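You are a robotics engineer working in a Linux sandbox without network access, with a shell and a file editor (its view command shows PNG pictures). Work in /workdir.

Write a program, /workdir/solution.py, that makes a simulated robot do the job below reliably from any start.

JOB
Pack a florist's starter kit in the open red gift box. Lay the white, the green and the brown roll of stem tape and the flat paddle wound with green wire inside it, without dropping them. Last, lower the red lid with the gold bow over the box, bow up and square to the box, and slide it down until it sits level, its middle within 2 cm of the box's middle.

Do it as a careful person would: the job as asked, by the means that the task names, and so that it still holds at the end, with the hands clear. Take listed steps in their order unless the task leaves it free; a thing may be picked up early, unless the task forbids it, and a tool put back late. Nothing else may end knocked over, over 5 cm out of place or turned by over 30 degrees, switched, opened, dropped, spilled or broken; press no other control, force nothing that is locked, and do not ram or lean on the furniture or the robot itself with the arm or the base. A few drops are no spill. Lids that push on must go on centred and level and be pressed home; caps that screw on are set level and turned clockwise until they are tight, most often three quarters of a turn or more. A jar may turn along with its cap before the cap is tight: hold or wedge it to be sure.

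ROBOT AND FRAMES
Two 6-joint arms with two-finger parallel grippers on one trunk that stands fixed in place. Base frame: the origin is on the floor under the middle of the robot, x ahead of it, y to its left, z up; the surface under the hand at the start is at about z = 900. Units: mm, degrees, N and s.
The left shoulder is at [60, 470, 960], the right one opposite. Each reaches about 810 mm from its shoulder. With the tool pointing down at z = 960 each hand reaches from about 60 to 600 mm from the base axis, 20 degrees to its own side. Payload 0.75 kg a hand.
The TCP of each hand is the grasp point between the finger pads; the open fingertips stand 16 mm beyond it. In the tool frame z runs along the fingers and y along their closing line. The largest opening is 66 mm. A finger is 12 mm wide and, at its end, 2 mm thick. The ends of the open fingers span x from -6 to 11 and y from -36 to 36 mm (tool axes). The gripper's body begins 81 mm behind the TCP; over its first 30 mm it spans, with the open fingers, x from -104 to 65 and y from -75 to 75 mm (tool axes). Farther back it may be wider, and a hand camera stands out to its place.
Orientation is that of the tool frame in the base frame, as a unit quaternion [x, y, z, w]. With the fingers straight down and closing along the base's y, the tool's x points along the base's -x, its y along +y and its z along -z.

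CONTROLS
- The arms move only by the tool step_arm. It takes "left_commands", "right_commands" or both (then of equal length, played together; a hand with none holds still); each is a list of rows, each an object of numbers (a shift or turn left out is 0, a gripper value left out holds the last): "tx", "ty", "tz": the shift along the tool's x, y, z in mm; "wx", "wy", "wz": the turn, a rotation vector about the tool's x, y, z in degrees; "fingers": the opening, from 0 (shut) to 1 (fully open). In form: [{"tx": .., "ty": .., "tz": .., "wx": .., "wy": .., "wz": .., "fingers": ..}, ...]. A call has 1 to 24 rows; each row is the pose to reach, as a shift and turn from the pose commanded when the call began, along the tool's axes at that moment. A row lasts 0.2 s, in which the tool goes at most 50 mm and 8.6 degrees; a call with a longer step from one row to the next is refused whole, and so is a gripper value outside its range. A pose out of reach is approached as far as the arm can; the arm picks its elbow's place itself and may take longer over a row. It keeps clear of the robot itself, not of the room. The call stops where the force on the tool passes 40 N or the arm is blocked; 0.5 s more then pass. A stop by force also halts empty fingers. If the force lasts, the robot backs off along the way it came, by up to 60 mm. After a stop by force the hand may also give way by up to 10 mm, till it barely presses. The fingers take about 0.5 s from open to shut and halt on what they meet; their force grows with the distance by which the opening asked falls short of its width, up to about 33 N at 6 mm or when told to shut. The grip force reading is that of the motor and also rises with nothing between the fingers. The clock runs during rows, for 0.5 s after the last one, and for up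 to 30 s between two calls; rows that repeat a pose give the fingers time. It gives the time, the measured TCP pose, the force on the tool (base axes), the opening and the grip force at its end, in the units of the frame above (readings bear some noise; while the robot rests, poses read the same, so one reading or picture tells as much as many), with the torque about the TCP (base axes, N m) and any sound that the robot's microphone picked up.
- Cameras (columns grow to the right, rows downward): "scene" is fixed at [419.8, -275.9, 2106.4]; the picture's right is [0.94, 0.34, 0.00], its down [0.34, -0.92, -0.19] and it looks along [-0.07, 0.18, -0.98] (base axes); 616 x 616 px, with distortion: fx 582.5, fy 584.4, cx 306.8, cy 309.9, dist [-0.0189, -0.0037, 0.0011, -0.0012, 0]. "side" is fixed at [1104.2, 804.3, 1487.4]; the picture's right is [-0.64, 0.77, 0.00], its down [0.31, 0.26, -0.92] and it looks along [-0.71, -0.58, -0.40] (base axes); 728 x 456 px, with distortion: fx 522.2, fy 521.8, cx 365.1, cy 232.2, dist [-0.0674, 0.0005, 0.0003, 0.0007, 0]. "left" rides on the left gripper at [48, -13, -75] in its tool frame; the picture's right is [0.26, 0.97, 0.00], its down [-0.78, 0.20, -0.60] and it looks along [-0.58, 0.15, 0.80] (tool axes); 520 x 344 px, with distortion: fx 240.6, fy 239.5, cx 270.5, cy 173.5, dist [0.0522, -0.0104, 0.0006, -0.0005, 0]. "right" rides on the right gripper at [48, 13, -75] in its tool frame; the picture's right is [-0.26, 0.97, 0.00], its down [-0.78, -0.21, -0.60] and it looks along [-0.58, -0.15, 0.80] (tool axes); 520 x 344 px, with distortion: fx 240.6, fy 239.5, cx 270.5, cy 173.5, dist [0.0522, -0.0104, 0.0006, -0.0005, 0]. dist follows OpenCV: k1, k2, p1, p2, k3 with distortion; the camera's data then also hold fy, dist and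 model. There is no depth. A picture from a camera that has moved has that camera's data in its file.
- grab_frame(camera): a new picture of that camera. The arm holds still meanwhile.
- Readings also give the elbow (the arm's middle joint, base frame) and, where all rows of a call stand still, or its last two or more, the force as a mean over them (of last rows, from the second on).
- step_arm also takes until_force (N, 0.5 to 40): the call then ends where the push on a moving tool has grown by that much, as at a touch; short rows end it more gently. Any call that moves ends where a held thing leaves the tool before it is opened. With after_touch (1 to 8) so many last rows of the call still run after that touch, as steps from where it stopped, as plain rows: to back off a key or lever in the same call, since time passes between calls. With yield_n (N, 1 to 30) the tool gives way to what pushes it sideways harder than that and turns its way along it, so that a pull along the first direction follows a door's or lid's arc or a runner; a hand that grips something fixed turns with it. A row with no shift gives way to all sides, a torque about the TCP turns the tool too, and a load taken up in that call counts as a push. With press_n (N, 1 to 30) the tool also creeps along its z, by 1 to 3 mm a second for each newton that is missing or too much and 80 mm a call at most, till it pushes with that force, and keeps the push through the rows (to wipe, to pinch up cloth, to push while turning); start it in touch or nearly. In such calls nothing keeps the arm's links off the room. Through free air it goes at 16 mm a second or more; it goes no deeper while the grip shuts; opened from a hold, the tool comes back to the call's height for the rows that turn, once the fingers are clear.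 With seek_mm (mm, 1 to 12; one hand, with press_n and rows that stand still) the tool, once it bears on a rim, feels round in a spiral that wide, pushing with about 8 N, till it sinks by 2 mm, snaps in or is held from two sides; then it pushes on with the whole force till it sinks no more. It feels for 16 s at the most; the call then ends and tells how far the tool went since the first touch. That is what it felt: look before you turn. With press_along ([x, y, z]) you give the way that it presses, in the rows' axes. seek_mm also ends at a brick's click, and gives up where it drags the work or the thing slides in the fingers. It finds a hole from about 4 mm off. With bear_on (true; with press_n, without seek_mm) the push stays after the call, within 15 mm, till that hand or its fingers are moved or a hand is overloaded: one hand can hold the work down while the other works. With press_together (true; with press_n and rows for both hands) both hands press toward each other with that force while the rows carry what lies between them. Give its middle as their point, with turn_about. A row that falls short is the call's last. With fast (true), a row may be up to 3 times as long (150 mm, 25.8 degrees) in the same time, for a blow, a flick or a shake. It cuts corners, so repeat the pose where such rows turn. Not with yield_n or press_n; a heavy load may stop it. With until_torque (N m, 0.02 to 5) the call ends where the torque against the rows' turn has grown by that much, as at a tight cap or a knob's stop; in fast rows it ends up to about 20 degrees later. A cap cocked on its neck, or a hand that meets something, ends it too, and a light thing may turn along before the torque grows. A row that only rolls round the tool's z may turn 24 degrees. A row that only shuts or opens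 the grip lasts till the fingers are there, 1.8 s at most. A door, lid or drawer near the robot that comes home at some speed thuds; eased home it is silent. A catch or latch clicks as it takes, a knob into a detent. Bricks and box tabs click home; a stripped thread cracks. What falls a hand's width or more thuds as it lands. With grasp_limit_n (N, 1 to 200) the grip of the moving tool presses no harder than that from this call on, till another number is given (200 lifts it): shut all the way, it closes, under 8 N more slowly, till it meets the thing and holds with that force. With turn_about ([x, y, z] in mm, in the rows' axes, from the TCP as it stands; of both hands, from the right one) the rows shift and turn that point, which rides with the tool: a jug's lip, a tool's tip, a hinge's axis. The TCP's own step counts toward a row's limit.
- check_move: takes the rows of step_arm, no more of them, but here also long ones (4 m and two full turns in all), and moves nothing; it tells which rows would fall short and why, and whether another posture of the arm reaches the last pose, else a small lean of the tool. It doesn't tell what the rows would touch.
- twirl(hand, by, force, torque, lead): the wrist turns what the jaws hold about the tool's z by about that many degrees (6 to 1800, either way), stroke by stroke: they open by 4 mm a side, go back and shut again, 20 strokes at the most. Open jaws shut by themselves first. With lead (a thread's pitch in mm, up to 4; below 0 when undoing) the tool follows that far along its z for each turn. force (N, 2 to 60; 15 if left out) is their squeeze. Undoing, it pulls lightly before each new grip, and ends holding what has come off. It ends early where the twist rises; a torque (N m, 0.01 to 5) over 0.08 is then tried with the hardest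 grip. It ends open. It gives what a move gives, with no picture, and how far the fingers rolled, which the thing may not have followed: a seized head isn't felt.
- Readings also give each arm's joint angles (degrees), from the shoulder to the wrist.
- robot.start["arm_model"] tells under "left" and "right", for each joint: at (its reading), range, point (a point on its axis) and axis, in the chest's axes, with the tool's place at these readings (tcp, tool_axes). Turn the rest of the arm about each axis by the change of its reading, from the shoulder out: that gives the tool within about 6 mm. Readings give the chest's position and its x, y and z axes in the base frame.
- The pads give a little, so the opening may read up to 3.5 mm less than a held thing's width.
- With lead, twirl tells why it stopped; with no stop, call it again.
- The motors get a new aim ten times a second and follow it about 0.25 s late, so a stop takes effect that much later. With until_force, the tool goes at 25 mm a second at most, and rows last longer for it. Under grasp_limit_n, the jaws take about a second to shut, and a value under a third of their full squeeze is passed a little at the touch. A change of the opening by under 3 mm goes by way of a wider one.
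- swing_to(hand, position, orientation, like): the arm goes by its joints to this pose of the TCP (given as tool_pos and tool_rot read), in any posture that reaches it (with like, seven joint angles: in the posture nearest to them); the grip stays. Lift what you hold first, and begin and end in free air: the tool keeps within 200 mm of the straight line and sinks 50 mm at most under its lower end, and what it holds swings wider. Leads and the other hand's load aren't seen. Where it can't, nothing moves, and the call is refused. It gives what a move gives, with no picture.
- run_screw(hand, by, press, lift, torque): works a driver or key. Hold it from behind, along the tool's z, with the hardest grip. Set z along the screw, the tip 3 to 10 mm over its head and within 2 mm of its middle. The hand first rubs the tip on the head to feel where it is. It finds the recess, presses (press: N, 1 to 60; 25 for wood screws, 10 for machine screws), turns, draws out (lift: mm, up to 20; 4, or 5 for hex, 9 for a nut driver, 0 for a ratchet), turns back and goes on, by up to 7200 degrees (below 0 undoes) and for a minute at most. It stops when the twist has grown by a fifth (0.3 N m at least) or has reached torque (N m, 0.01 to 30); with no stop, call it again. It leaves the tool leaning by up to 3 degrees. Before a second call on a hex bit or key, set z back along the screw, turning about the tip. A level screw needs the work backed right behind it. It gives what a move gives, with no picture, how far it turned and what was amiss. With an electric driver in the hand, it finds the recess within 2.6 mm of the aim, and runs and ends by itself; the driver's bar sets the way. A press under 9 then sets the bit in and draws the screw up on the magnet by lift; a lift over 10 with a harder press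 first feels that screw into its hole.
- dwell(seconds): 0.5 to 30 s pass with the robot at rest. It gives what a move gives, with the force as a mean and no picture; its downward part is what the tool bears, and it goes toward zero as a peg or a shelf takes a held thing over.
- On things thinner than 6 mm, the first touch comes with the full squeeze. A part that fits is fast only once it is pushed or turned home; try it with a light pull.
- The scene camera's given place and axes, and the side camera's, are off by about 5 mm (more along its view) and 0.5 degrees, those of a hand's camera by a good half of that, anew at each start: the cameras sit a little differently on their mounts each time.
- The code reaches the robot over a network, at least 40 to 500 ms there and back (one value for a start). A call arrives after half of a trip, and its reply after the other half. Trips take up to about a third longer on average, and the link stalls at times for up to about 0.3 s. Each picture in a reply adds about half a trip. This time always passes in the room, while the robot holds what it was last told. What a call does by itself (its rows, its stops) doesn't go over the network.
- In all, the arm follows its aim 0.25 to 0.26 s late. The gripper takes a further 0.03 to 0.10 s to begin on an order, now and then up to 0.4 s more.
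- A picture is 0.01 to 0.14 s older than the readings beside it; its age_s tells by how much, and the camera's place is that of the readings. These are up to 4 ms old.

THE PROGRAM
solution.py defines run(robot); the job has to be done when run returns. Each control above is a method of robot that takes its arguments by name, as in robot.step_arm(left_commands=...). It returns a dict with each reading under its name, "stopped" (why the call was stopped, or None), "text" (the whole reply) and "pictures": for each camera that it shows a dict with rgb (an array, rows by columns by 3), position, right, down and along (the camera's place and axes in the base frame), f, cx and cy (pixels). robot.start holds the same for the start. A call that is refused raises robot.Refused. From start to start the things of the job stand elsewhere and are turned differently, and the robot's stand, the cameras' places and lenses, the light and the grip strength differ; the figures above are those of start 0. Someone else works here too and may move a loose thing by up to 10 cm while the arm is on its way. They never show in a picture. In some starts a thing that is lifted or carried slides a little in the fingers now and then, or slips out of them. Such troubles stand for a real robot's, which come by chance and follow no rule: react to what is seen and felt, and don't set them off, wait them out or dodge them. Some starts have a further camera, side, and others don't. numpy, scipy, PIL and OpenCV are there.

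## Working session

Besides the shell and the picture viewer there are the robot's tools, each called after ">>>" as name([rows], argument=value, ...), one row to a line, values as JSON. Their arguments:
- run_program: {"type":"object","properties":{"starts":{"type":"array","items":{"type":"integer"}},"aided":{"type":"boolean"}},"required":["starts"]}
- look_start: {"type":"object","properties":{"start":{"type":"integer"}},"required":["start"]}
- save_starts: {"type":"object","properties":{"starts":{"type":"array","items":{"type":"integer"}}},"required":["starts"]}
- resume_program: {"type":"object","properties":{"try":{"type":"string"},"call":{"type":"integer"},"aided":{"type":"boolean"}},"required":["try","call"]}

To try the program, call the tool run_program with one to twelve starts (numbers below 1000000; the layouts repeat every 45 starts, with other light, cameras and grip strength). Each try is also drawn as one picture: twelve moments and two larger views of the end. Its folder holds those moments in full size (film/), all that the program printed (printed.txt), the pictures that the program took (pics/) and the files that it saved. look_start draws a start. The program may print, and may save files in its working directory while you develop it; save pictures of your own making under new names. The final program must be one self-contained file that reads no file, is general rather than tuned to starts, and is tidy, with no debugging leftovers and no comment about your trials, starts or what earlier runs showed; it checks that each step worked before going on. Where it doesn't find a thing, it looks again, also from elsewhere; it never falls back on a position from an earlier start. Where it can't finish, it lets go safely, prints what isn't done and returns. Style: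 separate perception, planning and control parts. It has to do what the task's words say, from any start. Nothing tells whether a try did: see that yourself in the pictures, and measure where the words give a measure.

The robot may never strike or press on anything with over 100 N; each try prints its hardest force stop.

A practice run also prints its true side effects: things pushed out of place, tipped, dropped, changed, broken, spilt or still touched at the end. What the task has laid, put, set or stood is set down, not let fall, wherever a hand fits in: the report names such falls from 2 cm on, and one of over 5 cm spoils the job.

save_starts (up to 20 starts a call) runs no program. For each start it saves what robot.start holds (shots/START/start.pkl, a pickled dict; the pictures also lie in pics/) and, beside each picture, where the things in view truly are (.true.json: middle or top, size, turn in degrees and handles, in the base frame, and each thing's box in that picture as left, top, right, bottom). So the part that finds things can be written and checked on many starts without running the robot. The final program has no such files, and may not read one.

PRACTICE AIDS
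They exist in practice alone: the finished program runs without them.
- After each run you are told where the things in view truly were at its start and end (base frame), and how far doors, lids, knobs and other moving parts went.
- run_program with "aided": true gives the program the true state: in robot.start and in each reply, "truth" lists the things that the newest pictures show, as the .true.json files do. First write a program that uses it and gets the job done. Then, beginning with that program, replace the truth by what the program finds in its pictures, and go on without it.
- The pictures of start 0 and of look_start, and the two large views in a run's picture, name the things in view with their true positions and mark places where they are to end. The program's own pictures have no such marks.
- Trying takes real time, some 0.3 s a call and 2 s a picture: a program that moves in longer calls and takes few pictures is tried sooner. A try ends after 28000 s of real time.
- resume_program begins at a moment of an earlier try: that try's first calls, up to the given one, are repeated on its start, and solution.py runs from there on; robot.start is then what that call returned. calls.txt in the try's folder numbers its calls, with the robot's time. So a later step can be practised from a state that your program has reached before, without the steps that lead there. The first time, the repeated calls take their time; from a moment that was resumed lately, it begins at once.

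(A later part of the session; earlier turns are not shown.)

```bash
    """One carry or pull: the arm, the thing's pose to start from, the hand on it, and the pose to end in."""
    arm: ArmModel
    start: Pose
    grip: Pose
    end: Pose
    final: bool
    merit: float


def best_of(legs):
    return max((leg for leg in legs if leg.merit > -np.inf), key=lambda leg: leg.merit, default=None)


def joined(first, second):
    """The merit of two steps together: mostly that of the worse one."""
    return 0.85 * np.minimum(first, second) + 0.15 * np.maximum(first, second)


class Planner:
    """Rates hand poses at a thing by the room and reach that they leave, in mm; under ROOM is too tight."""

    ROOM, AMPLE = 2.0, 9.0

    def __init__(self, world, thing, opening):
        self.world, self.thing = world, thing
        self.others = world.apart_from(thing)
        self.hand_points = hand_points(opening)

    def room(self, points, ground):
        gaps = [other.gap(points, ground + 1.5) for other in self.others] + [self.world.table.gap(points)]
        return np.min(gaps, axis=0).min(axis=-1)

    def room_on_table(self, poses):
        return self.room(poses.apply(self.thing.foot) + 6 * UP, TABLE_Z)

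    def rate(self, arm, poses, grips):
        """The merit of each of the thing's poses (rows) with each grip (columns) for an arm."""
        hands, middle = poses[:, None] @ grips, poses.p.mean(axis=0)
        sample = raised(arm, tool_pose(middle, arm.outward(middle), 0), 0)
        readings = hands.shifted(arm.linkage.wrist(arm.reading_for(sample)) - arm.linkage.wrist(sample))
        joints, spare = arm.linkage.joints(readings), STRETCH_LIMIT - arm.linkage.stretch(readings)
        roll, bend, facing = np.abs(np.moveaxis(joints[..., 3:], -1, 0))
        possible = (spare > 0) & (spare < 340) & (roll < 95) & (bend > 18) & (bend < 118) & (facing < 112)
        merit = np.where(possible, np.minimum(self.ROOM + 0.15 * spare, self.AMPLE), -np.inf)
        for ground in np.unique(poses.p[:, 2].round()):
            chosen = possible & (poses.p[:, 2].round() == ground)[:, None]
            if chosen.any():
                room = self.room(hands[chosen].apply(self.hand_points), ground)
                merit[chosen] = np.minimum(merit[chosen], room)
        return np.where(merit >= self.ROOM, merit - 0.008 * facing, -np.inf)

    def allows(self, arm, pose, grip):
        return self.rate(arm, Pose.array([pose]), Pose.array([grip])).max() > -np.inf


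class CarryPlanner(Planner):
    """Plans how a thing gets into or onto the box, if need be by way of a spot on the table."""

    RELAY_COST = 2.5
    YAWS = np.arange(0, 360, 15.0)

    def __init__(self, world, thing, attempt=0):
        """Each further attempt at a thing is less keen on detours and more on other grips."""
        ways = handling_of(thing)
        super().__init__(world, thing, ways.opening)
        self.grips, self.relay_cost = ways.grips, self.RELAY_COST * (1 + attempt)
        self.costs = ways.costs + np.random.default_rng(attempt).random(len(ways.costs)) * np.clip(attempt - 2, 0, 4)
        self.goals = self.lid_goals() if thing is world.lid else self.packing_goals()

    def alike(self, pose):
        """The poses in which the thing would lie just as in this one."""
        yaws = np.arange(0, 360, self.thing.period) if self.thing.period else self.YAWS
        return [pose @ Pose.level(0, 0, 0, yaw) for yaw in yaws]

    def lid_goals(self):
        """The lid square on the box, as high as where it has to be level, with the most that it may merit."""
        return [(self.world.box.world @ Pose.level(0, 0, BOX_HEIGHT, yaw), self.AMPLE) for yaw in range(0, 360, 90)]

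    def packing_goals(self):
        """Poses in the box, on its floor or on what lies there, with the most that each may merit."""
        box, goals = self.world.box, []
        packed = [other for other in self.others if other.parent is box]
        spots = [spot for spot in itertools.product(range(-42, 43, 7), repeat=2) if packed or length(spot) < 26]
        for spot, yaw in itertools.product(spots + [other.pose.p[:2] for other in packed], self.thing.yaws(15)):
            pose, footing = self.lowered(box.world @ Pose.level(*spot, BOX_FLOOR, yaw), packed)
            merit = min(0.45 * footing - 4, box.gap(pose.apply(self.thing.foot) + UP, pose.p[2] + 1.5).min())
            if merit >= self.ROOM and pose.p[2] + PADDLE_HEIGHT < TABLE_Z + BOX_HEIGHT - 3:
                goals += [(goal, merit - 0.08 * max(length(spot) - 12, 0)) for goal in self.alike(pose)]
        return goals

    def lowered(self, pose, packed):
        """The pose come to rest on what is under it, and how far it is from tipping off."""
        points = pose.apply(self.thing.foot)
        heights, bearing = np.full(len(points), pose.p[2]), np.ones(len(points), bool)
        for other in sorted(packed, key=lambda other: other.corners()[:, 2].max()):
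            top = other.corners()[:, 2].max()
            gaps = other.gap(points * (1, 1, 0) + (top - 6) * UP)
            heights[gaps < 4], bearing[gaps < 4] = top, gaps[gaps < 4] < 1
        levers = (points - pose.p)[bearing & (heights > heights.max() - 1)]
        footing = (levers @ direction(self.YAWS).T).max(axis=0).min() if len(levers) else 0
        return pose.shifted((heights.max() - pose.p[2]) * UP), footing

    def table_spots(self):
        """Spots between the arms, each as poses turned all round, with the most that these may merit."""
        radius = np.linalg.norm(self.thing.foot, axis=1).max()
        spots = np.array([(x, y, TABLE_Z) for x in range(290, 640, 35) for y in range(-315, 316, 35)], float)
        for spot in spots[self.world.table.inside(spots) > 0.7 * radius + 25]:
            poses = Pose.array([Pose.level(*spot, yaw) for yaw in self.YAWS])
            room = self.room_on_table(poses) - 4
            if room.max() >= self.ROOM:
                yield poses, np.where(room >= self.ROOM, room, -np.inf)

    def merits_at(self, arm, poses, limits):
        return np.minimum(self.rate(arm, poses, self.grips), np.array(limits)[:, None])

    def goal_merits(self):
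        """For each arm that reaches a goal, the merit of each goal with each grip."""
        if not self.goals:
            return {}
        poses, limits = zip(*self.goals)
        merits = {arm: self.merits_at(arm, Pose.array(poses), limits) for arm in self.world.arms}
        return {arm: merit for arm, merit in merits.items() if merit.max() > -np.inf}

    def next_leg(self, ending):
        """The best leg to a goal with these merits, or to a spot from where a goal can be reached."""
        starts = Pose.array(self.alike(self.thing.world))
        taking = {arm: self.rate(arm, starts, self.grips) for arm in self.world.arms}

        def best_leg(arm, ends, merits, final):
            merits = joined(taking[arm].max(axis=0), merits) - self.costs - self.relay_cost * (not final)
            end, grip = np.unravel_index(merits.argmax(), merits.shape)
            return Leg(arm, starts[taking[arm][:, grip].argmax()], self.grips[grip], ends[end], final, merits.max())

        legs = [best_leg(arm, [pose for pose, _ in self.goals], ending[arm], True) for arm in ending]
        takers = [arm for arm in taking if taking[arm].max() > -np.inf]
        if takers and max(leg.merit for leg in legs) < self.AMPLE - self.relay_cost - 1.5:
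            for poses, room in self.table_spots():
                onward = np.max([joined(ending[arm].max(axis=0), self.rate(arm, poses, self.grips)) - self.costs
                                 for arm in ending], axis=(0, 2))
                onward = np.tile(onward.reshape(len(starts.p), -1).max(axis=0), len(starts.p))
                limits = np.minimum(onward, room)
                if limits.max() - self.relay_cost > max(leg.merit for leg in legs):
                    legs += [best_leg(arm, poses, self.merits_at(arm, poses, limits), False) for arm in takers]
        return best_of(legs)


class PullPlanner(Planner):
    """Plans how the shut fingertips slide a thing nearer that can't be reached or gripped where it is."""

    def __init__(self, world, thing):
        super().__init__(world, thing, 0)

    def touch(self, toward):
        """Where the fingertips go, in the thing's axes: inside the box's wall, or pressed on any other."""
        if self.thing is self.world.box:
            return toward * (BOX_INNER_HALF / np.abs(toward).max() - 20) + (BOX_HEIGHT - 14) * UP
        out, top = {"lid": (62, LID_HEIGHT), "paddle": (0, PADDLE_HEIGHT)}.get(self.thing.name, (0, ROLL_HEIGHT))
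        return toward * out + (top - 8) * UP

    def next_leg(self):
        start, legs = self.thing.world, []
        is_box = self.thing is self.world.box
        distances, leans = ((30, 44), (0, 10, 20)) if is_box else ((40, 70, 100, 130), (0, 15, 30, 40, 50))
        for arm, aside, distance in itertools.product(self.world.arms, range(-75, 76, 15), distances):
            outward = arm.outward(start.p)
            toward = -direction(outward + aside)
            way = Pose.array(start.way_to(start.shifted(toward * distance), 12))
            room = min(self.room_on_table(way).min() - 4, self.world.table.inside(way.p[-1]) - 70)
            if room < self.ROOM:
                continue
            touch = start.apply(self.touch(toward @ start.R))
            grips = start.inverse() @ Pose.array([fingertips_at(touch, outward, lean) for lean in leans])
            merits = self.rate(arm, Pose.array([start, way[0], way[-1]]), grips).min(axis=0)
            merits = np.minimum(merits, room) - 0.03 * np.array(leans)
            gain = distance * np.cos(np.radians(aside)) - length(start.p - arm.linkage.shoulder)
            legs.append(Leg(arm, start, grips[merits.argmax()], way[-1], False, merits.max() + 0.06 * gain))
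        return best_of(legs)
E
cat > /workdir/src/9_job.py <<'E'


# ======================================================================================
# The job: each round begins with empty hands out of the way and a fresh look at the table
# ======================================================================================

class Job:
    ROUNDS, ATTEMPTS = 50, 14
    PRESS = 2.5
    HOOK_TILT, HOOK_DEPTH, HOOK_CLEAR, HOOK_PUSH = 7.0, 8.0, 8.0, 6.0

    def __init__(self, robot):
        self.arms = [Arm(robot, side) for side in ("left", "right")]
        self.world = World(robot, self.arms)
        self.calibrated = set()
        self.attempts = Counter()
        self.box_pulled = False

    # ---------------------------------------------------------------- looking

    def expect(self, arm, doubts, **options):
        """Looks from the hand, and raises Trouble if a thing isn't about where it should be."""
        before = {thing: thing.pose.p for thing in doubts}
        fit = self.world.look(arm, doubts, **options)
        for thing in doubts:
            missing = fit.due[thing] >= 40 and fit.share(thing) < 0.35
            if missing or (thing.parent is not arm.hand and length(thing.pose.p - before[thing]) > 10):
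                raise Trouble(f"the {thing.name} isn't where it was expected")

    def calibrate(self, arm):
        """Looks at the box from the hand, to learn where the hand truly is."""
        for pose in lookouts(arm, self.world.box.pose.p):
            arm.travel(pose, opening=40)
            if self.world.look(arm, {}).share() > 0.6:
                self.calibrated.add(arm)
                break
        arm.park()

    def search(self, thing):
        """Looks for a thing from the hands: in the box, and then all over the table."""
        spots = [np.array([520.0, y, TABLE_Z]) for y in (0, 280, -280)]
        for spot in ([self.world.box.pose.p] if self.world.box.found else []) + spots:
            for arm in (arm for arm in self.arms if length(spot - arm.linkage.shoulder) < 780):
                arm.travel(next(lookouts(arm, spot)), opening=FULL_OPENING)
                self.world.look(arm, {})
                self.world.find_missing(TopView(self.world.picture(arm)))
                arm.park()
                if thing.found:
                    return
        raise Trouble(f"the {thing.name} can't be found")

    def check_hold(self, thing, leg, **options):
        """Measures how the thing lies in the fingers. Tells whether it is still as it was taken."""
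        if leg.arm.opening < 3:
            raise Trouble(f"the {thing.name} has left the fingers")
        self.expect(leg.arm, {thing: doubt(2, 2.5), self.world.box: self.world.box.loose(0.8, 0.5)}, **options)
        slide = leg.grip.inverse().step_to(thing.pose)
        return length(slide[:3]) < 6 and length(slide[3:]) < 8

    # ---------------------------------------------------------------- handling

    def approach(self, thing, leg, opening):
        """Brings the fingers down to the thing, looking on the way. Gives the shift that is missing."""
        arm = leg.arm
        thing.parent, thing.pose = None, leg.start
        arm.travel(raised(arm, thing.pose @ leg.grip, 70), opening=opening)
        for height, pace in ((30, 10), (14, 6), (0, 4)):
            self.expect(arm, {thing: thing.loose(3, 3)})
            miss = arm.move(raised(arm, thing.pose @ leg.grip, height), pace)
        return miss

    def take(self, thing, leg):
        arm, ways = leg.arm, handling_of(thing)
        miss = self.approach(thing, leg, ways.opening)
        leg.start = thing.pose
        if length(miss) > 7:
            raise Trouble(f"the fingers don't get down at the {thing.name}")
        if length(miss) > 3:
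            arm.move((thing.pose @ leg.grip).shifted(miss), 4)
        arm.set_opening(0)
        if abs(arm.opening - ways.width) > 4:
            arm.set_opening(ways.opening)
            raise Trouble(f"the fingers missed the {thing.name}")
        thing.attach(arm.hand)
        arm.rise(25)
        if not self.check_hold(thing, leg):
            raise Trouble(f"the {thing.name} has slid in the fingers")

    def confirm_leg(self, thing, leg, end, **options):
        """Raises Trouble if the thing has slid so that the hand can't set it down at the end."""
        planner = Planner(self.world, thing, handling_of(thing).opening)
        if not (self.check_hold(thing, leg, **options) or planner.allows(leg.arm, end.world, thing.pose.inverse())):
            raise Trouble(f"the {thing.name} has slid in the fingers")

    def let_go(self, arm, thing, pose):
        arm.set_opening(handling_of(thing).opening)
        thing.parent, thing.pose = None, pose
        self.world.register(thing)
        arm.rise(45)

    def lay(self, thing, leg):
        """Carries the thing over and sets it down, in the box or on the table."""
        arm, end = leg.arm, Frame(leg.end)
        end.attach(self.world.box if leg.final else None)
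        above = raised(arm, end.world @ thing.pose.inverse(), CARRY_Z - end.world.p[2])
        arm.travel(above, above.p[2])
        self.confirm_leg(thing, leg, end)
        for height, pace in ((14, 8), (-self.PRESS, 4)):
            if length(arm.move(raised(arm, end.world @ thing.pose.inverse(), height), pace)) > 13:
                raise Trouble(f"the {thing.name} doesn't get down")
        self.let_go(arm, thing, end.world)
        self.expect(arm, {thing: thing.loose(3, 3)})
        self.world.register(thing)

    def close(self, lid, leg):
        """Hooks one corner of the lid over the box's, which squares the two, and slides it down."""
        arm, box, rim = leg.arm, self.world.box, Frame(leg.end)
        rim.attach(box)
        tilt, depth, clear, push = self.HOOK_TILT, self.HOOK_DEPTH, self.HOOK_CLEAR, self.HOOK_PUSH

        def hand_for(*stage):
            return hooked(rim.world, arm.linkage.shoulder, *stage) @ lid.pose.inverse()

        above = raised(arm, hand_for(tilt, 0, clear), 32)
        arm.travel(above, above.p[2] - 8)
        self.confirm_leg(lid, leg, rim, with_scene=True)
        arm.move(raised(arm, hand_for(tilt, 0, clear), 8), 6)
        self.confirm_leg(lid, leg, rim, with_scene=True)
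        for stage in ((tilt, depth, clear), (tilt, depth, -push), (0, depth + 4, -push - 2),
                      (0, depth + 8, 0), (0, LID_DEPTH + self.PRESS, 0)):
            arm.move(hand_for(*stage), 3)
        self.world.look(arm, {lid: doubt(2, 3), box: box.loose(4, 2)}, with_scene=True)
        if not self.world.in_place(lid):
            raise Trouble("the lid didn't go down")
        box.pose = Pose.level(*lid.world.p[:2], TABLE_Z, box.pose.yaw + wrap(lid.world.yaw - box.pose.yaw, 90))
        self.let_go(arm, lid, rim.world.shifted(-LID_DEPTH * UP))
        self.expect(arm, {lid: doubt((1, 1, 5), (2, 2, 1)), box: box.loose(3, 1)}, with_scene=True)
        self.world.register(lid)

    def put_back(self, thing, leg):
        """Sets a thing that is still in the fingers down where it was taken from."""
        arm, home = leg.arm, leg.start @ leg.grip
        with suppress(Trouble):
            arm.set_opening(0)
            if arm.opening >= 3 and length((arm.hand.pose.p - home.p)[:2]) > 15:
                above = raised(arm, home, max(CARRY_Z - leg.start.p[2], 20))
                arm.travel(above, above.p[2])
        if length((arm.hand.pose.p - home.p)[:2]) > 15:
            home = arm.hand.pose.shifted((TABLE_Z - thing.corners()[:, 2].min()) * UP)
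        with suppress(Trouble):
            for height in np.arange(-self.PRESS, arm.hand.pose.p[2] - home.p[2], 15)[::-1]:
                if arm.opening < 3 or arm.move(raised(arm, home, height), 5)[2] < -9:
                    break
        thing.parent, thing.found = None, False
        arm.set_opening(handling_of(thing).opening)

    def carry(self, thing, leg):
        try:
            self.take(thing, leg)
            (self.close if thing is self.world.lid and leg.final else self.lay)(thing, leg)
        except Trouble:
            if thing.parent is leg.arm.hand:
                self.put_back(thing, leg)
            thing.attach(None)
            raise

    def pull(self, thing):
        leg = PullPlanner(self.world, thing).next_leg()
        if leg is None:
            raise Trouble(f"the {thing.name} is out of reach")
        self.approach(thing, leg, 0)
        thing.found = False
        leg.arm.move(thing.pose.shifted(leg.end.p - leg.start.p) @ leg.grip, 6)
        leg.arm.rise(45)

    # ---------------------------------------------------------------- the course of the job

    def undone(self):
        world = self.world
        return [thing for thing in world.kit + [world.lid] if not (thing.found and thing.parent is world.box)]

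    def get_ready(self):
        for arm in self.arms:
            arm.park()
        self.world.survey()

    def advance(self, thing):
        """Takes the thing one leg nearer to its place."""
        world = self.world
        if not world.box.found:
            self.search(world.box)
        for arm in self.arms:
            if arm not in self.calibrated:
                self.calibrate(arm)
        if not thing.found:
            return self.search(thing)
        planner = CarryPlanner(world, thing, self.attempts[thing] - 1)
        ending = planner.goal_merits()
        if ending:
            leg = planner.next_leg(ending)
            return self.carry(thing, leg) if leg else self.pull(thing)
        if self.box_pulled:
            raise Trouble(f"there is no place within reach for the {thing.name}")
        self.pull(world.box)
        self.box_pulled = True

    def do(self):
        for _ in range(self.ROUNDS):
            try:
                self.get_ready()
                thing = next(iter(self.undone()), None)
                self.attempts[thing] += 1
                if thing is None or self.attempts[thing] > self.ATTEMPTS:
                    break
                self.advance(thing)
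            except Trouble as trouble:
                print(f"Setback: {trouble}.")
        for arm in self.arms:
            with suppress(Trouble):
                arm.park()
        left = ", ".join(thing.name for thing in self.undone())
        print(f"Not done. Not in place: {left}." if left else "The kit is in the box and the lid is on.")


def run(robot):
    Job(robot).do()
E
cd /workdir/dev; python3 - <<'E'
from sub import sub
sub('1_geometry.py','import itertools\nfrom dataclasses','import itertools\nfrom collections import Counter\nfrom contextlib import suppress\nfrom dataclasses')
sub('1_geometry.py','''    def __init__(self, pose, parent=None, solids=(), name=""):
        self.pose, self.parent, self.solids, self.name = pose, parent, solids, name''','''    def __init__(self, pose, parent=None, solids=()):
        self.pose, self.parent, self.solids = pose, parent, solids''')
s=open('util.py').read()
s=s.replace("def truth_bodies","def NFrame(*a,name='',**k):\n    f=Frame(*a,**k); f.name=name; return f\ndef truth_bodies").replace("=Frame(p","=NFrame(p")
open('util.py','w').write(s)
s=open('probe.py').read()
s=s.replace("""{b.name.split()[0] if b.name else "f"}""","""{getattr(b,"name","f").split()[0]}""")
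s=s.replace("wrapm(Planner,'next_leg',leg,lambda *a,**k:time.time())","for c in(CarryPlanner,PullPlanner): wrapm(c,'next_leg',leg,lambda *a,**k:time.time())")
s=s.replace("log('=== PLAN',p","log('=== PLAN' if type(p) is CarryPlanner else '=== PULL',p")
s=s.replace("v(a.miss(goal))","v(a.hand.pose.step_to(goal))")
s=s.replace("lag=list(a.lag())","lag=list(lagof(a))").replace("a.command,a.lag()","a.command,lagof(a)").replace("    lagf=open","    lagof=lambda a: wrap(a.linkage.joints(a.command)-a.joints)\n    lagf=open")
open('probe.py','w').write(s)
E
sh build.sh; cd dev 2>/dev/null; python3 -c "import lib"; python3 -m pyflakes lib.py 2>&1 | head; awk 'length>115' lib.py
```

```text
python3.13: No module named pyflakes
        self.costs = ways.costs + np.random.default_rng(attempt).random(len(ways.costs)) * np.clip(attempt - 2, 0, 4)
        return [(self.world.box.world @ Pose.level(0, 0, BOX_HEIGHT, yaw), self.AMPLE) for yaw in range(0, 360, 90)]
            return Leg(arm, starts[taking[arm][:, grip].argmax()], self.grips[grip], ends[end], final, merits.max())
        if not (self.check_hold(thing, leg, **options) or planner.allows(leg.arm, end.world, thing.pose.inverse())):
```

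```bash
cd /workdir; ls; wc -l src/*.py; cat solution.py; cat dev/build.sh; ls runs
```

```text
dev
pics
runs
shots
solution.py
src
start0
v
  198 src/1_geometry.py
   79 src/2_shapes.py
  129 src/3_kinematics.py
  260 src/4_perception.py
   79 src/5_locate.py
  192 src/6_world.py
  267 src/7_planning.py
   98 src/8_control.py
  226 src/9_job.py
 1528 total
import sys; sys.path.insert(0,'/workdir/dev')
from probe import *
def run(robot):
    R=Spy(robot); hook(R); Job.ROUNDS=14
    try: Job(R).do()
    except Exception: R.log(traceback.format_exc()); traceback.print_exc()
cd /workdir; cat src/*.py > dev/lib.py
003_start0
004_start14
004_start2
004_start3
004_start7
005_start7
006_start7
007_start1
007_start4
007_start9
008_start2
009_start14
010_start3
011_start0
011_start3
012_start1
012_start2
012_start4
012_start5
012_start6
012_start7
013_start10
013_start11
013_start12
013_start13
013_start14
013_start15
013_start16
013_start17
013_start8
013_start9
```

```bash
cd /workdir; cat src/1_geometry.py src/2_shapes.py src/3_kinematics.py
```

```text
import itertools
from collections import Counter
from contextlib import suppress
from dataclasses import dataclass

import cv2
import numpy as np
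from scipy.linalg import block_diag
from scipy.spatial import ConvexHull
from scipy.spatial.transform import Rotation

# ======================================================================================
# Geometry (mm and degrees, in the robot's base frame unless told otherwise)
# ======================================================================================

UP = np.array([0.0, 0.0, 1.0])


def turn(vector):
    """Rotation matrix of a rotation vector in degrees."""
    return cv2.Rodrigues(np.radians(np.asarray(vector, float)))[0]


def turn_vector(matrix):
    return Rotation.from_matrix(matrix).as_rotvec(degrees=True)


def wrap(angle, period=360.0):
    return (angle + period / 2) % period - period / 2


def heading(vectors):
    return np.degrees(np.arctan2(vectors[..., 1], vectors[..., 0]))


def direction(angles):
    """Level unit vectors with these headings."""
    angles = np.radians(angles)
    return np.stack([np.cos(angles), np.sin(angles), 0 * angles], axis=-1)


def length(vector):
    return float(np.linalg.norm(vector))


def unit(vectors):
    return vectors / np.maximum(np.linalg.norm(vectors, axis=-1, keepdims=True), 1e-9)


def doubt(shift, angle):
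    """The covariance of a pose from the spreads of its shift and turn (one number or three each)."""
    return np.diag(np.maximum(np.r_[np.ones(3) * shift, np.ones(3) * angle], 1e-3) ** 2)


class Pose:
    """A rigid placement: origin p and axes R (as columns). It may also hold an array of them."""

    def __init__(self, p=(0, 0, 0), R=np.eye(3)):
        self.p = np.asarray(p, float)
        self.R = np.asarray(R, float)

    @staticmethod
    def level(x, y, z, yaw=0.0):
        return Pose((x, y, z), turn((0, 0, yaw)))

    @staticmethod
    def array(poses):
        return Pose([pose.p for pose in poses], [pose.R for pose in poses])

    def __getitem__(self, index):
        return Pose(self.p[index], self.R[index])

    def __matmul__(self, other):
        return Pose(self.p + (self.R @ other.p[..., None])[..., 0], self.R @ other.R)

    def inverse(self):
        return Pose(-self.R.T @ self.p, self.R.T)

    def apply(self, points):
        turned = np.asarray(points, float) @ np.swapaxes(self.R, -1, -2)
        return turned + (self.p if self.p.ndim == 1 else self.p[..., None, :])

    def local(self, points):
        return (np.asarray(points, float) - self.p) @ self.R

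    def shifted(self, shift):
        return Pose(self.p + shift, self.R)

    def nudged(self, step):
        """Shifted by step[:3] and turned about its own origin by step[3:], in outer axes."""
        return Pose(self.p + step[:3], turn(step[3:]) @ self.R)

    def step_to(self, other):
        return np.r_[other.p - self.p, turn_vector(other.R @ self.R.T)]

    def way_to(self, other, pace, turning=5.0):
        """Poses on the straight way to another, no more than pace and turning apart."""
        step = self.step_to(other)
        count = int(max(length(step[:3]) / pace, length(step[3:]) / turning)) + 1
        return [self.nudged(step * (k + 1) / count) for k in range(count)]

    @property
    def yaw(self):
        return heading(self.R[..., 0])

    @property
    def tilt(self):
        return float(np.degrees(np.arccos(np.clip(self.R[2, 2], -1, 1))))


class Solid:
    """A convex piece of one material."""

    def __init__(self, corners, material):
        self.corners = np.asarray(corners, float)
        self.material = material
        hull = ConvexHull(self.corners)
        self.planes = np.unique(hull.equations.round(6), axis=0)
        self.facets = hull.equations
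        self.sides = np.array([(i, j) for i, row in enumerate(hull.neighbors) for j in row if i < j])
        self.edges = self.corners[[np.intersect1d(*hull.simplices[pair]) for pair in self.sides]]

    def outline(self, eye):
        """The edges that bound it as seen from eye."""
        facing = self.facets[:, :3] @ eye + self.facets[:, 3] > 0
        return self.edges[facing[self.sides[:, 0]] != facing[self.sides[:, 1]]]

    def entry(self, eye, rays):
        """How far along each ray from eye it begins (inf where the ray misses)."""
        height = self.planes[:, :3] @ eye + self.planes[:, 3]
        rate = rays @ self.planes[:, :3].T
        rate[np.abs(rate) < 1e-9] = 1e-9
        reach = -height / rate
        near = np.where(rate < 0, reach, -np.inf).max(axis=1)
        far = np.where(rate > 0, reach, np.inf).min(axis=1)
        return np.where((near < far) & (near > 0), near, np.inf)

    def gap(self, points):
        """Roughly how far the points are outside it (below zero: inside)."""
        return (points @ self.planes[:, :3].T + self.planes[:, 3]).max(axis=-1)


def dotted(corners, spacing):
    """Points along the closed line through the corners."""
    return np.concatenate([np.linspace(a, b, int(length(b - a) / spacing) + 1, endpoint=False)
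                           for a, b in zip(corners, np.roll(corners, -1, axis=0))])


def block(xs, ys, zs, material, rounding=0.0):
    corners = np.array(list(itertools.product(xs, ys, zs)), float)
    if rounding:
        outward = np.sign(corners - corners.mean(axis=0))
        ways = unit(np.array(list(itertools.product((0, 1), repeat=3))[1:], float))
        corners = np.concatenate([corners + rounding * outward * (way - 1) for way in ways])
    return Solid(corners, material)


def disc(radius, zs, material, sides=24):
    angles = np.arange(sides) * 2 * np.pi / sides
    radius = radius / np.sqrt(np.cos(np.pi / sides))
    return Solid([(radius * np.cos(a), radius * np.sin(a), z) for a in angles for z in zs], material)


def both(half):
    return (-half, half)


class Frame:
    """A pose that may ride on another frame and may carry solids."""

    def __init__(self, pose, parent=None, solids=()):
        self.pose, self.parent, self.solids = pose, parent, solids

    @property
    def world(self):
        return self.parent.world @ self.pose if self.parent else self.pose

    def rides_on(self, other):
        return self is other or (self.parent is not None and self.parent.rides_on(other))

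    def attach(self, parent):
        """Ride on another frame (None: on none) from now on, without moving."""
        world = self.world
        self.parent, self.pose = parent, parent.world.inverse() @ world if parent else world

    def corners(self):
        return self.world.apply(np.concatenate([solid.corners for solid in self.solids]))

    def gap(self, points, above=-np.inf, most=15.0):
        """How far the points are from those of its solids that stand higher than above, up to most."""
        pose, corners = self.world, self.corners()
        gaps = np.full(points.shape[:-1], most)
        near = np.all((points > corners.min(axis=0) - most) & (points < corners.max(axis=0) + most), axis=-1)
        local = pose.local(points[near])
        for solid in self.solids:
            if pose.apply(solid.corners)[:, 2].max() > above:
                gaps[near] = np.minimum(gaps[near], solid.gap(local))
        return gaps


# ======================================================================================
# Shapes of the things and of the hand. A thing's origin is the middle of its foot.
# ======================================================================================

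TABLE_Z = 900.0
ROLL_RADIUS, ROLL_HEIGHT, CORE_RADIUS = 33.0, 13.0, 12.6
PADDLE_HEIGHT, PADDLE_WIDTH = 18.3, 49.0
BOX_HALF, BOX_INNER_HALF, BOX_HEIGHT, BOX_FLOOR = 80.1, 77.5, 72.1, 3.5
LID_HALF, LID_HEIGHT, LID_DEPTH, KNOT_HEIGHT, BOW_SKEW = 84.35, 30.8, 26.0, 52.5, 8.0
FINGER_REACH, FULL_OPENING = 16.0, 66.0

COLOURS = {
    "table": (172, 138, 104), "red": (186, 70, 60), "gold": (206, 168, 85),
    "lining": (184, 169, 153), "white": (230, 218, 200), "green": (92, 116, 71),
    "brown": (116, 88, 66), "core": (176, 146, 110), "hole": (64, 49, 35),
    "wire": (49, 90, 43), "wood": (192, 156, 105), "finger": (60, 58, 58),
}


def roll_shape(colour):
    return [disc(ROLL_RADIUS, (0, ROLL_HEIGHT), colour),
            disc(CORE_RADIUS + 2, (ROLL_HEIGHT, ROLL_HEIGHT + 0.05), "core", 16),
            disc(CORE_RADIUS, (ROLL_HEIGHT, ROLL_HEIGHT + 0.1), "hole", 16)]


def paddle_shape():
    return [block(both(41.8), both(PADDLE_WIDTH / 2), (0, PADDLE_HEIGHT), "wire", rounding=5.7),
            block((41.8, 59.8), both(20), (8, 11), "wood"),
            block((-59.8, -41.8), both(20), (8, 11), "wood")]


def box_shape():
    solids = [block(both(BOX_INNER_HALF), both(BOX_INNER_HALF), (0, BOX_FLOOR), "lining")]
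    for inner, outer, material in ((BOX_HALF - 0.6, BOX_HALF, "red"),
                                   (BOX_INNER_HALF, BOX_HALF - 0.6, "lining")):
        for side in (-1, 1):
            across = (side * inner, side * outer)
            solids.append(block(across, both(outer), (0, BOX_HEIGHT), material))
            solids.append(block(both(outer), across, (0, BOX_HEIGHT), material))
    return solids


def lid_shape():
    """The ribbon runs along y, the loops of the bow nearly along x."""
    top, skin = LID_HEIGHT, 0.4
    solids = [block(both(LID_HALF), both(LID_HALF), (0, top), "red", rounding=2.9),
              block(both(9), both(LID_HALF + skin), (top, top + skin), "gold"),
              block(both(8), both(9), (top, KNOT_HEIGHT), "gold", rounding=4.5)]
    angles = np.arange(12) * np.pi / 6
    for side in (-1, 1):
        solids.append(block(both(9), (side * LID_HALF, side * (LID_HALF + skin)), (0, top), "gold"))
        loop = [(side * (23.3 + 23 * np.cos(a)), y, top + 10.5 + 10.1 * np.sin(a) + 2.3 * np.cos(a))
                for a in angles for y in both(9)]
        solids.append(Solid(Pose.level(0, 0, 0, BOW_SKEW).apply(loop), "gold"))
    return solids


def finger_shape(side):
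    """In the tool's axes, with the pad at y = 0."""
    blade = [(x, y, FINGER_REACH) for x in (-1.8, 8.3) for y in (-0.1, 0.3)]
    blade += [(x, y, -40) for x, y in ((19.7, 24), (17.7, 4), (-20.8, 4.8), (-15, 24))]
    root = [(x, y, z) for x, z in ((19, -32), (24, -40), (24, -52), (19, -66), (-22, -40), (-30, -66))
            for y in (3, 29)]
    return [Solid(np.array(corners) * (1, side, 1), material)
            for corners, material in ((blade, "finger"), (root, "arm"))]


def gripper_shape():
    """The rail, the block ahead of it, the camera's stalk and the wrist, in the tool's axes."""
    return [block((-22, 34), both(77), (-111, -80), "arm"),
            block((-104, 0), both(25), (-130, -80), "arm"),
            block((0, 65), both(30), (-115, -76), "arm"),
            block((-30, 50), both(32), (-215, -111), "arm")]


def link_shape(reach):
    return [block((-70, 40), both(36), (-35, reach + 30), "arm")]


# ======================================================================================
# Kinematics: six joints (waist, shoulder, elbow, forearm roll, wrist bend, tool roll)
# ======================================================================================

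class Linkage:
    """One arm's joints. With all angles zero it points straight up, the tool's axes as the base's."""

    AXES = np.eye(3)[[2, 1, 1, 2, 1, 2]]

    def __init__(self, start, side):
        model = start["arm_model"][side]
        points = np.array(model["point"]) + start["chest position"]
        self.shoulder = points[1]
        self.upper, self.fore = length(points[3] - points[1]), length(points[5] - points[3])
        self.hand = length(np.array(model["tcp"]) - model["point"][5])

    def chain(self, joints):
        """The pose of the tool, and a point and the direction of each joint's axis."""
        pose, points, axes = Pose(self.shoulder), [], []
        for angle, axis, link in zip(joints, self.AXES, (0, self.upper, self.fore, 0, self.hand, 0)):
            points.append(pose.p)
            axes.append(pose.R @ axis)
            pose = pose @ Pose(R=turn(angle * axis)) @ Pose((0, 0, link))
        return pose, np.array(points), np.array(axes)

    def wrist(self, tool):
        return tool.p - self.hand * tool.R[..., 2] - self.shoulder

    def stretch(self, tool):
        """Distance from the shoulder to the wrist."""
        return np.linalg.norm(self.wrist(tool), axis=-1)

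    def joints(self, tool):
        """Joint angles with the elbow up and the wrist bent downward."""
        wrist, span = self.wrist(tool), self.stretch(tool)
        cosine = (span ** 2 - self.upper ** 2 - self.fore ** 2) / (2 * self.upper * self.fore)
        elbow = np.arccos(np.clip(cosine, -1, 1))
        shoulder = (np.arccos(wrist[..., 2] / span)
                    - np.arctan2(self.fore * np.sin(elbow), self.upper + self.fore * np.cos(elbow)))
        waist, pitch = heading(wrist), np.asarray(shoulder + elbow)[..., None]
        along, across = direction(waist) * np.sin(pitch) + UP * np.cos(pitch), direction(waist + 90)
        m = np.stack([np.cross(across, along), across, along], axis=-2) @ tool.R
        bend = np.degrees(np.arccos(np.clip(m[..., 2, 2], -1, 1)))
        return np.stack([waist, np.degrees(shoulder), np.degrees(elbow),
                         heading(m[..., 2]), bend, heading(m[..., 2, :] * (-1, 1, 1))], axis=-1)


class Calibration:
    """Learns from the hand's pictures how the true hand differs from the readings.

    Its values are the joints' offsets, their sag, a tool offset and a base offset."""

    SPREADS = np.r_[1.2, 1.5, 1.5, 2, 2, 3, 0.8, 0.8, 0.4, 1, 1, 1, 0.3, 0.3, 0.3, 6, 6, 4, 0.4, 0.4, 0.4]
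    SCATTER = doubt(0.8, 0.25)

    def __init__(self, linkage):
        self.linkage = linkage
        self.values = np.zeros(len(self.SPREADS))
        self.covariance = np.diag(self.SPREADS ** 2)

    def slopes(self, reading):
        _, points, axes = self.linkage.chain(self.linkage.joints(reading))
        joints = np.vstack([np.radians(np.cross(axes, reading.p - points)).T, axes.T])
        levers = ((reading.p - points) * np.cross(UP, axes)).sum(axis=1)
        sag = joints[:, [1, 2, 4]] * levers[[1, 2, 4]] / (500, 500, 200)
        return np.c_[joints, sag, block_diag(reading.R, reading.R), np.eye(6)]

    def true(self, reading):
        return reading.nudged(self.slopes(reading) @ self.values)

    def reading_for(self, pose):
        reading = pose
        for _ in range(3):
            reading = reading.nudged(self.true(reading).step_to(pose))
        return reading

    def doubt(self, reading):
        slopes = self.slopes(reading)
        return slopes @ self.covariance @ slopes.T + self.SCATTER

    def learn(self, reading, seen, doubt_left):
        before = self.doubt(reading)
        gain = self.covariance @ self.slopes(reading).T @ np.linalg.inv(before)
        self.values = self.values + gain @ self.true(reading).step_to(seen)
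        self.covariance = self.covariance - gain @ (before - doubt_left) @ gain.T


class ArmModel:
    """Where an arm, its hand, fingers and camera truly are, as far as that is known."""

    def __init__(self, start, side):
        self.side = side
        self.linkage = Linkage(start, side)
        self.calibration = Calibration(self.linkage)
        self.hand = Frame(Pose(), solids=gripper_shape())
        self.fingers = [Frame(Pose(), self.hand, finger_shape(sign)) for sign in (-1, 1)]
        self.links = [Frame(Pose(), solids=link_shape(r)) for r in (self.linkage.upper, self.linkage.fore)]
        self.camera, self.camera_doubt = None, doubt(3, 0.3)
        self.correction = Pose()
        self.read(start)

    def read(self, reply):
        value = {key[len(self.side) + 1:]: reply[key] for key in reply if key.startswith(self.side + "_")}
        self.reading = Pose(value["tool_pos"], Rotation.from_quat(value["tool_rot"]).as_matrix())
        self.joint_readings = list(value["joint angles"])
        self.opening, self.force = value["gripper_width"], np.array(value["force"])
        self.joints = self.linkage.joints(self.reading)
        self.hand.pose = self.calibration.true(self.reading) @ self.correction
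        for sign, finger in zip((-1, 1), self.fingers):
            finger.pose = Pose((0, sign * self.opening / 2, 0))
        points = self.linkage.chain(self.joints)[1]
        for link, point, pitch in zip(self.links, points[1:], np.cumsum(self.joints[1:3])):
            link.pose = Pose(point, turn(self.joints[0] * UP) @ turn((0, pitch, 0)))

    def learn(self, doubt_left):
        """Takes the hand's pose, as just fitted to a picture, for the true one."""
        self.calibration.learn(self.reading, self.hand.pose, doubt_left)
        self.correction = self.calibration.true(self.reading).inverse() @ self.hand.pose

    def reading_for(self, pose):
        return self.calibration.reading_for(pose @ self.correction.inverse())

    def stretch(self, pose):
        return self.linkage.stretch(self.reading_for(pose))

    def outward(self, point):
        return heading(point - self.linkage.shoulder)
```

```bash
cd /workdir; cat src/4_perception.py
```

```text
# ======================================================================================
# Perception: the outlines of the shapes are fitted to colour steps in the pictures
# ======================================================================================

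def tone(rgb):
    """Colour as log ratios and (less trusted) log brightness: steps in it hardly depend on light."""
    r, g, b = np.moveaxis(np.log(np.asarray(rgb, np.float32) + 12), -1, 0)
    return np.stack([0.2 * (r + g + b), r - g, g - b], axis=-1)


MATERIALS = list(COLOURS) + ["arm"]
TONES = tone(list(COLOURS.values()) + [COLOURS["finger"]])


class Picture:
    """One picture and its camera, a frame with axes right, down and along."""

    def __init__(self, data, camera=None):
        self.rgb = np.asarray(data["rgb"], np.float32)
        self.tone = tone(cv2.GaussianBlur(self.rgb, (0, 0), 0.6))
        self.size = np.array(self.rgb.shape[1::-1])
        self.focal = np.array([data["f"], data.get("fy", data["f"])], float)
        self.centre = np.array([data["cx"], data["cy"]], float)
        self.dist = np.asarray(data.get("dist", np.zeros(5)), float)
        self.camera = camera or Frame(self.given_pose(data))

    @staticmethod
    def given_pose(data):
        u, _, v = np.linalg.svd(np.array([data["right"], data["down"], data["along"]], float).T)
        return Pose(data["position"], u @ v)

    def project(self, points):
        """Pixels of points; those far outside the view get a pixel outside the picture."""
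        q = self.camera.world.local(points)
        x, y = np.moveaxis(q[..., :2] / np.maximum(q[..., 2:], 1e-3), -1, 0)
        r2 = np.minimum(x * x + y * y, 3.0)
        k1, k2, p1, p2, k3 = self.dist
        gain = 1 + r2 * (k1 + r2 * (k2 + r2 * k3))
        bent = np.stack([x * gain + 2 * p1 * x * y + p2 * (r2 + 2 * x * x),
                         y * gain + 2 * p2 * x * y + p1 * (r2 + 2 * y * y)], axis=-1)
        return np.where((r2 < 3.0)[..., None], bent * self.focal + self.centre, -1e4)

    def rays(self, pixels):
        flat = (np.asarray(pixels, float).reshape(-1, 1, 2) - self.centre) / self.focal
        flat = cv2.undistortPoints(flat, np.eye(3), self.dist)[:, 0]
        return unit(np.c_[flat, np.ones(len(flat))]) @ self.camera.world.R.T

    def on_level(self, pixels, z):
        eye, rays = self.camera.world.p, self.rays(pixels)
        return eye + rays * ((z - eye[2]) / rays[:, 2])[:, None]

    def holds(self, pixels, margin=3):
        return np.all((pixels >= margin) & (pixels <= self.size - 1 - margin), axis=-1)


def lookup(image, pixels):
    pixels = np.ascontiguousarray(pixels, np.float32)
    return cv2.remap(image, pixels, None, cv2.INTER_LINEAR, borderMode=cv2.BORDER_REPLICATE)


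def cast(eye, rays, bodies):
    """Distance, material and body (-1: the table) that each ray meets first."""
    depth = np.full(len(rays), np.inf)
    material, owner = np.zeros(len(rays), int), np.full(len(rays), -1)
    for index, body in enumerate(bodies):
        pose = body.world
        local_eye, local_rays = pose.local(eye), rays @ pose.R
        for solid in body.solids:
            entry = solid.entry(local_eye, local_rays)
            nearer = entry < depth
            depth[nearer], owner[nearer] = entry[nearer], index
            material[nearer] = MATERIALS.index(solid.material)
    return depth, material, owner


class Outline:
    """Points on the visible edges of the tracked bodies, and the colour step due at each."""

    SPACING, FAINT, ANY_EDGE = 3.0, 0.07, 0.45

    def __init__(self, picture, tracked, bodies):
        self.picture = picture
        eye = picture.camera.world.p
        parts = [self.edge_points(body, eye) for body in tracked]
        points, tangents = (np.concatenate([part[i] for part in parts]) for i in (0, 1))
        owner = np.concatenate([np.full(len(part[0]), i) for i, part in enumerate(parts)])
        pixels = picture.project(points)
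        keep = picture.holds(pixels, 5)
        points, tangents, owner, pixels = points[keep], tangents[keep], owner[keep], pixels[keep]
        along = unit(picture.project(points + 0.1 * tangents) - pixels)
        normals = along[:, ::-1] * (1, -1)
        keep, steps = self.visible_steps(points, pixels, normals, tracked, bodies)
        self.points, self.owner, self.pixels = points[keep], owner[keep], pixels[keep]
        self.normals, self.steps = normals[keep], steps[keep]

    def edge_points(self, body, eye):
        pose = body.world
        edges = pose.apply(np.concatenate([solid.outline(pose.local(eye)) for solid in body.solids]))
        spans = edges[:, 1] - edges[:, 0]
        sights = edges.mean(axis=1) - eye
        seen = np.linalg.norm(np.cross(spans, sights), axis=1) / (sights ** 2).sum(axis=1)
        counts = np.minimum(np.round(seen * self.picture.focal[0] / self.SPACING), 80).astype(int)
        edge = np.repeat(np.arange(len(edges)), counts)
        share = (np.arange(len(edge)) - (np.cumsum(counts) - counts)[edge] + 0.5) / counts[edge]
        return edges[edge, 0] + spans[edge] * share[:, None], unit(spans[edge])

    def visible_steps(self, points, pixels, normals, tracked, bodies):
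        count, eye = len(points), self.picture.camera.world.p
        if not count:
            return np.zeros(0, bool), np.zeros((0, 3))
        probes = np.concatenate([pixels + shift * normals for shift in (0, -1.5, 1.5, -5, 5)])
        depth, material, owner = (a.reshape(5, count) for a in cast(eye, self.picture.rays(probes), bodies))
        distance = np.linalg.norm(points - eye, axis=1)
        steps = TONES[material[2]] - TONES[material[1]]
        foreign = np.array([body not in tracked for body in bodies] + [False])[owner]
        masked = (material == MATERIALS.index("arm")) | (foreign & (material == MATERIALS.index("finger")))
        hidden = (depth[0] < distance - 3) | (masked & (depth < distance + 40)).any(axis=0)
        hidden |= (np.maximum(depth[1], depth[2]) < distance - 3)
        return ~hidden & (np.linalg.norm(steps, axis=1) > 0.1), steps

    def likeness(self, found):
        """How well found colour steps (points by tries by 3) agree with those due, from 0 to 1."""
        due = np.linalg.norm(self.steps, axis=1)[:, None]
        part = np.maximum(np.einsum("ntc,nc->nt", found, self.steps) / due, 0)
        agreement = part ** 2 / ((found ** 2).sum(axis=2) + 1e-4)
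        return agreement * np.tanh(part / (0.3 * due + 0.06))

    def search(self, reach):
        """Offset along each normal to the best edge within reach, and its likeness.

        Glare and shade change colours, so a clear edge of another colour also counts in part."""
        offsets = np.arange(-reach - 3.5, reach + 3.6, 0.5)
        lines = self.pixels[:, None] + offsets[:, None] * self.normals[:, None]
        sideways = self.normals[:, None, ::-1] * (1, -1)
        tones, rgb = (np.array([lookup(image, lines + k * sideways) for k in (-1.5, 0, 1.5)])
                      for image in (self.picture.tone, self.picture.rgb))
        steps, rgb = (tones[:, :, 6:] - tones[:, :, :-6]).mean(axis=0), rgb.mean(axis=0)
        across, along = ((step ** 2).sum(axis=2) for step in (steps, (tones[2] - tones[0])[:, 3:-3]))
        any_edge = (across - 2 * along) / (across + 2 * along + self.FAINT ** 2)
        likeness = np.maximum(self.likeness(steps), self.ANY_EDGE * any_edge)[:, 4:-4]
        contrast = np.linalg.norm(rgb[:, 4:] - rgb[:, :-4], axis=2)[:, 4:-4]
        before, at, after = contrast[:, :-2], contrast[:, 1:-1], contrast[:, 2:]
        offsets = offsets[7:-7]
        merit = likeness * ((at >= before) & (at >= after)) * (1 - 0.4 * (offsets / reach) ** 2)
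        best = np.arange(len(merit)), merit.argmax(axis=1)
        fine = 0.25 * (after - before)[best] / np.maximum((2 * at - before - after)[best], 1e-3)
        return offsets[best[1]] + np.clip(fine, -0.25, 0.25), likeness[best] * (merit[best] > 0)

    def best_shifts(self, reach, count=3):
        """The few shifts of the whole outline within reach that suit the picture best."""
        grid = np.arange(-reach, reach + 0.1, 2.0)
        shifts = np.stack(np.meshgrid(grid, grid), axis=-1).reshape(-1, 2)
        smooth = cv2.GaussianBlur(self.picture.tone, (0, 0), 1.2)
        spots = (self.pixels[:, None] + shifts).astype(np.float32)
        across = 3 * self.normals[:, None].astype(np.float32)
        score = self.likeness(lookup(smooth, spots + across) - lookup(smooth, spots - across)).mean(axis=0)
        peaks = score == cv2.dilate(score.reshape(len(grid), -1), np.ones((5, 5))).ravel()
        return shifts[np.argsort(-score * peaks)[:count]]

    def slopes(self, tracked, frames):
        """How far each point moves along its normal for a small step of each frame."""
        gradient = np.stack([((self.picture.project(self.points + 0.1 * axis) - self.pixels)
                              * self.normals).sum(axis=1) / 0.1 for axis in np.eye(3)], axis=1)
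        columns = []
        for frame in frames:
            rides = np.array([body.rides_on(frame) for body in tracked], float)[self.owner]
            sign = rides - self.picture.camera.rides_on(frame)
            axes = frame.parent.world.R if frame.parent else np.eye(3)
            moment = np.radians(np.cross(self.points - frame.world.p, gradient))
            columns.append(sign[:, None] * np.c_[gradient @ axes, moment @ axes])
        return np.hstack(columns)


@dataclass
class Fit:
    """Poses for some frames and the doubt left in them, with each body's matched and due edge points."""
    poses: dict
    doubt: dict
    matched: dict
    due: dict
    cost: float

    def share(self, *bodies):
        bodies = bodies or self.due
        return sum(self.matched[b] for b in bodies) / max(sum(self.due[b] for b in bodies), 1)

    @property
    def merit(self):
        return self.share() - 0.004 * self.cost

    def adopt(self):
        for frame, pose in self.poses.items():
            frame.pose = pose


class Fitter:
    """Finds poses for some frames in which the tracked bodies' outlines suit the pictures."""

    NOISE = 1.5

    def __init__(self, pictures, tracked, bodies, doubts):
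        self.pictures, self.tracked, self.bodies = pictures, list(tracked), list(bodies)
        self.frames = list(doubts)
        self.priors = [frame.pose for frame in self.frames]
        self.stiffness = np.linalg.inv(block_diag(*doubts.values()))

    def offset(self):
        return np.concatenate([prior.step_to(f.pose) for prior, f in zip(self.priors, self.frames)])

    def outlines(self):
        found = (Outline(picture, self.tracked, self.bodies) for picture in self.pictures)
        return [outline for outline in found if len(outline.points)]

    def solve(self, slopes, offsets, weights, scale):
        """Moves the frames by one robust least-squares step."""
        step, offset = np.zeros(slopes.shape[1]), self.offset()
        for width in (3 * scale, 2 * scale, scale, scale):
            robust = weights / (1 + ((offsets - slopes @ step) / width) ** 2) ** 2 / self.NOISE ** 2
            normal = slopes.T @ (slopes * robust[:, None]) + self.stiffness
            step = np.linalg.solve(normal, slopes.T @ (robust * offsets) - self.stiffness @ offset)
        for frame, part in zip(self.frames, step.reshape(-1, 6)):
            frame.pose = frame.pose.nudged(part)
        return step, normal

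    def refine(self, reaches):
        """A step for each reach in pixels. The frames are then put back till the fit is adopted."""
        matched, due = np.zeros((2, len(self.tracked)))
        normal = self.stiffness
        for reach in reaches:
            outlines = self.outlines()
            if not outlines:
                break
            slopes = np.vstack([o.slopes(self.tracked, self.frames) for o in outlines])
            offsets, weights = np.hstack([o.search(reach) for o in outlines])
            step, normal = self.solve(slopes, offsets, weights, 0.5 + reach / 3)
            owner = np.concatenate([o.owner for o in outlines])
            good = (np.abs(offsets - slopes @ step) < 1.5) & (weights > 0.3)
            matched, due = (np.bincount(owner, w, len(self.tracked)) for w in (good, None))
        left = np.linalg.inv(normal)
        fit = Fit({frame: frame.pose for frame in self.frames},
                  {frame: left[6 * i:6 * i + 6, 6 * i:6 * i + 6] for i, frame in enumerate(self.frames)},
                  dict(zip(self.tracked, matched)), dict(zip(self.tracked, due)),
                  self.offset() @ self.stiffness @ self.offset())
        for frame, prior in zip(self.frames, self.priors):
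            frame.pose = prior
        return fit

    def search(self, reach, reaches, leading=()):
        """Like refine, where the leading bodies (or all) may be many pixels off in the first picture."""
        leading = list(leading) or self.tracked
        outline = Outline(self.pictures[0], leading, self.bodies)
        fits = [self.refine(reaches)]
        if len(outline.points):
            slopes = outline.slopes(leading, self.frames)
            for shift in outline.best_shifts(reach):
                self.solve(slopes, outline.normals @ shift, np.full(len(slopes), 20 / len(slopes)), reach)
                fits.append(self.refine(reaches))
        return max(fits, key=lambda fit: fit.merit)
```

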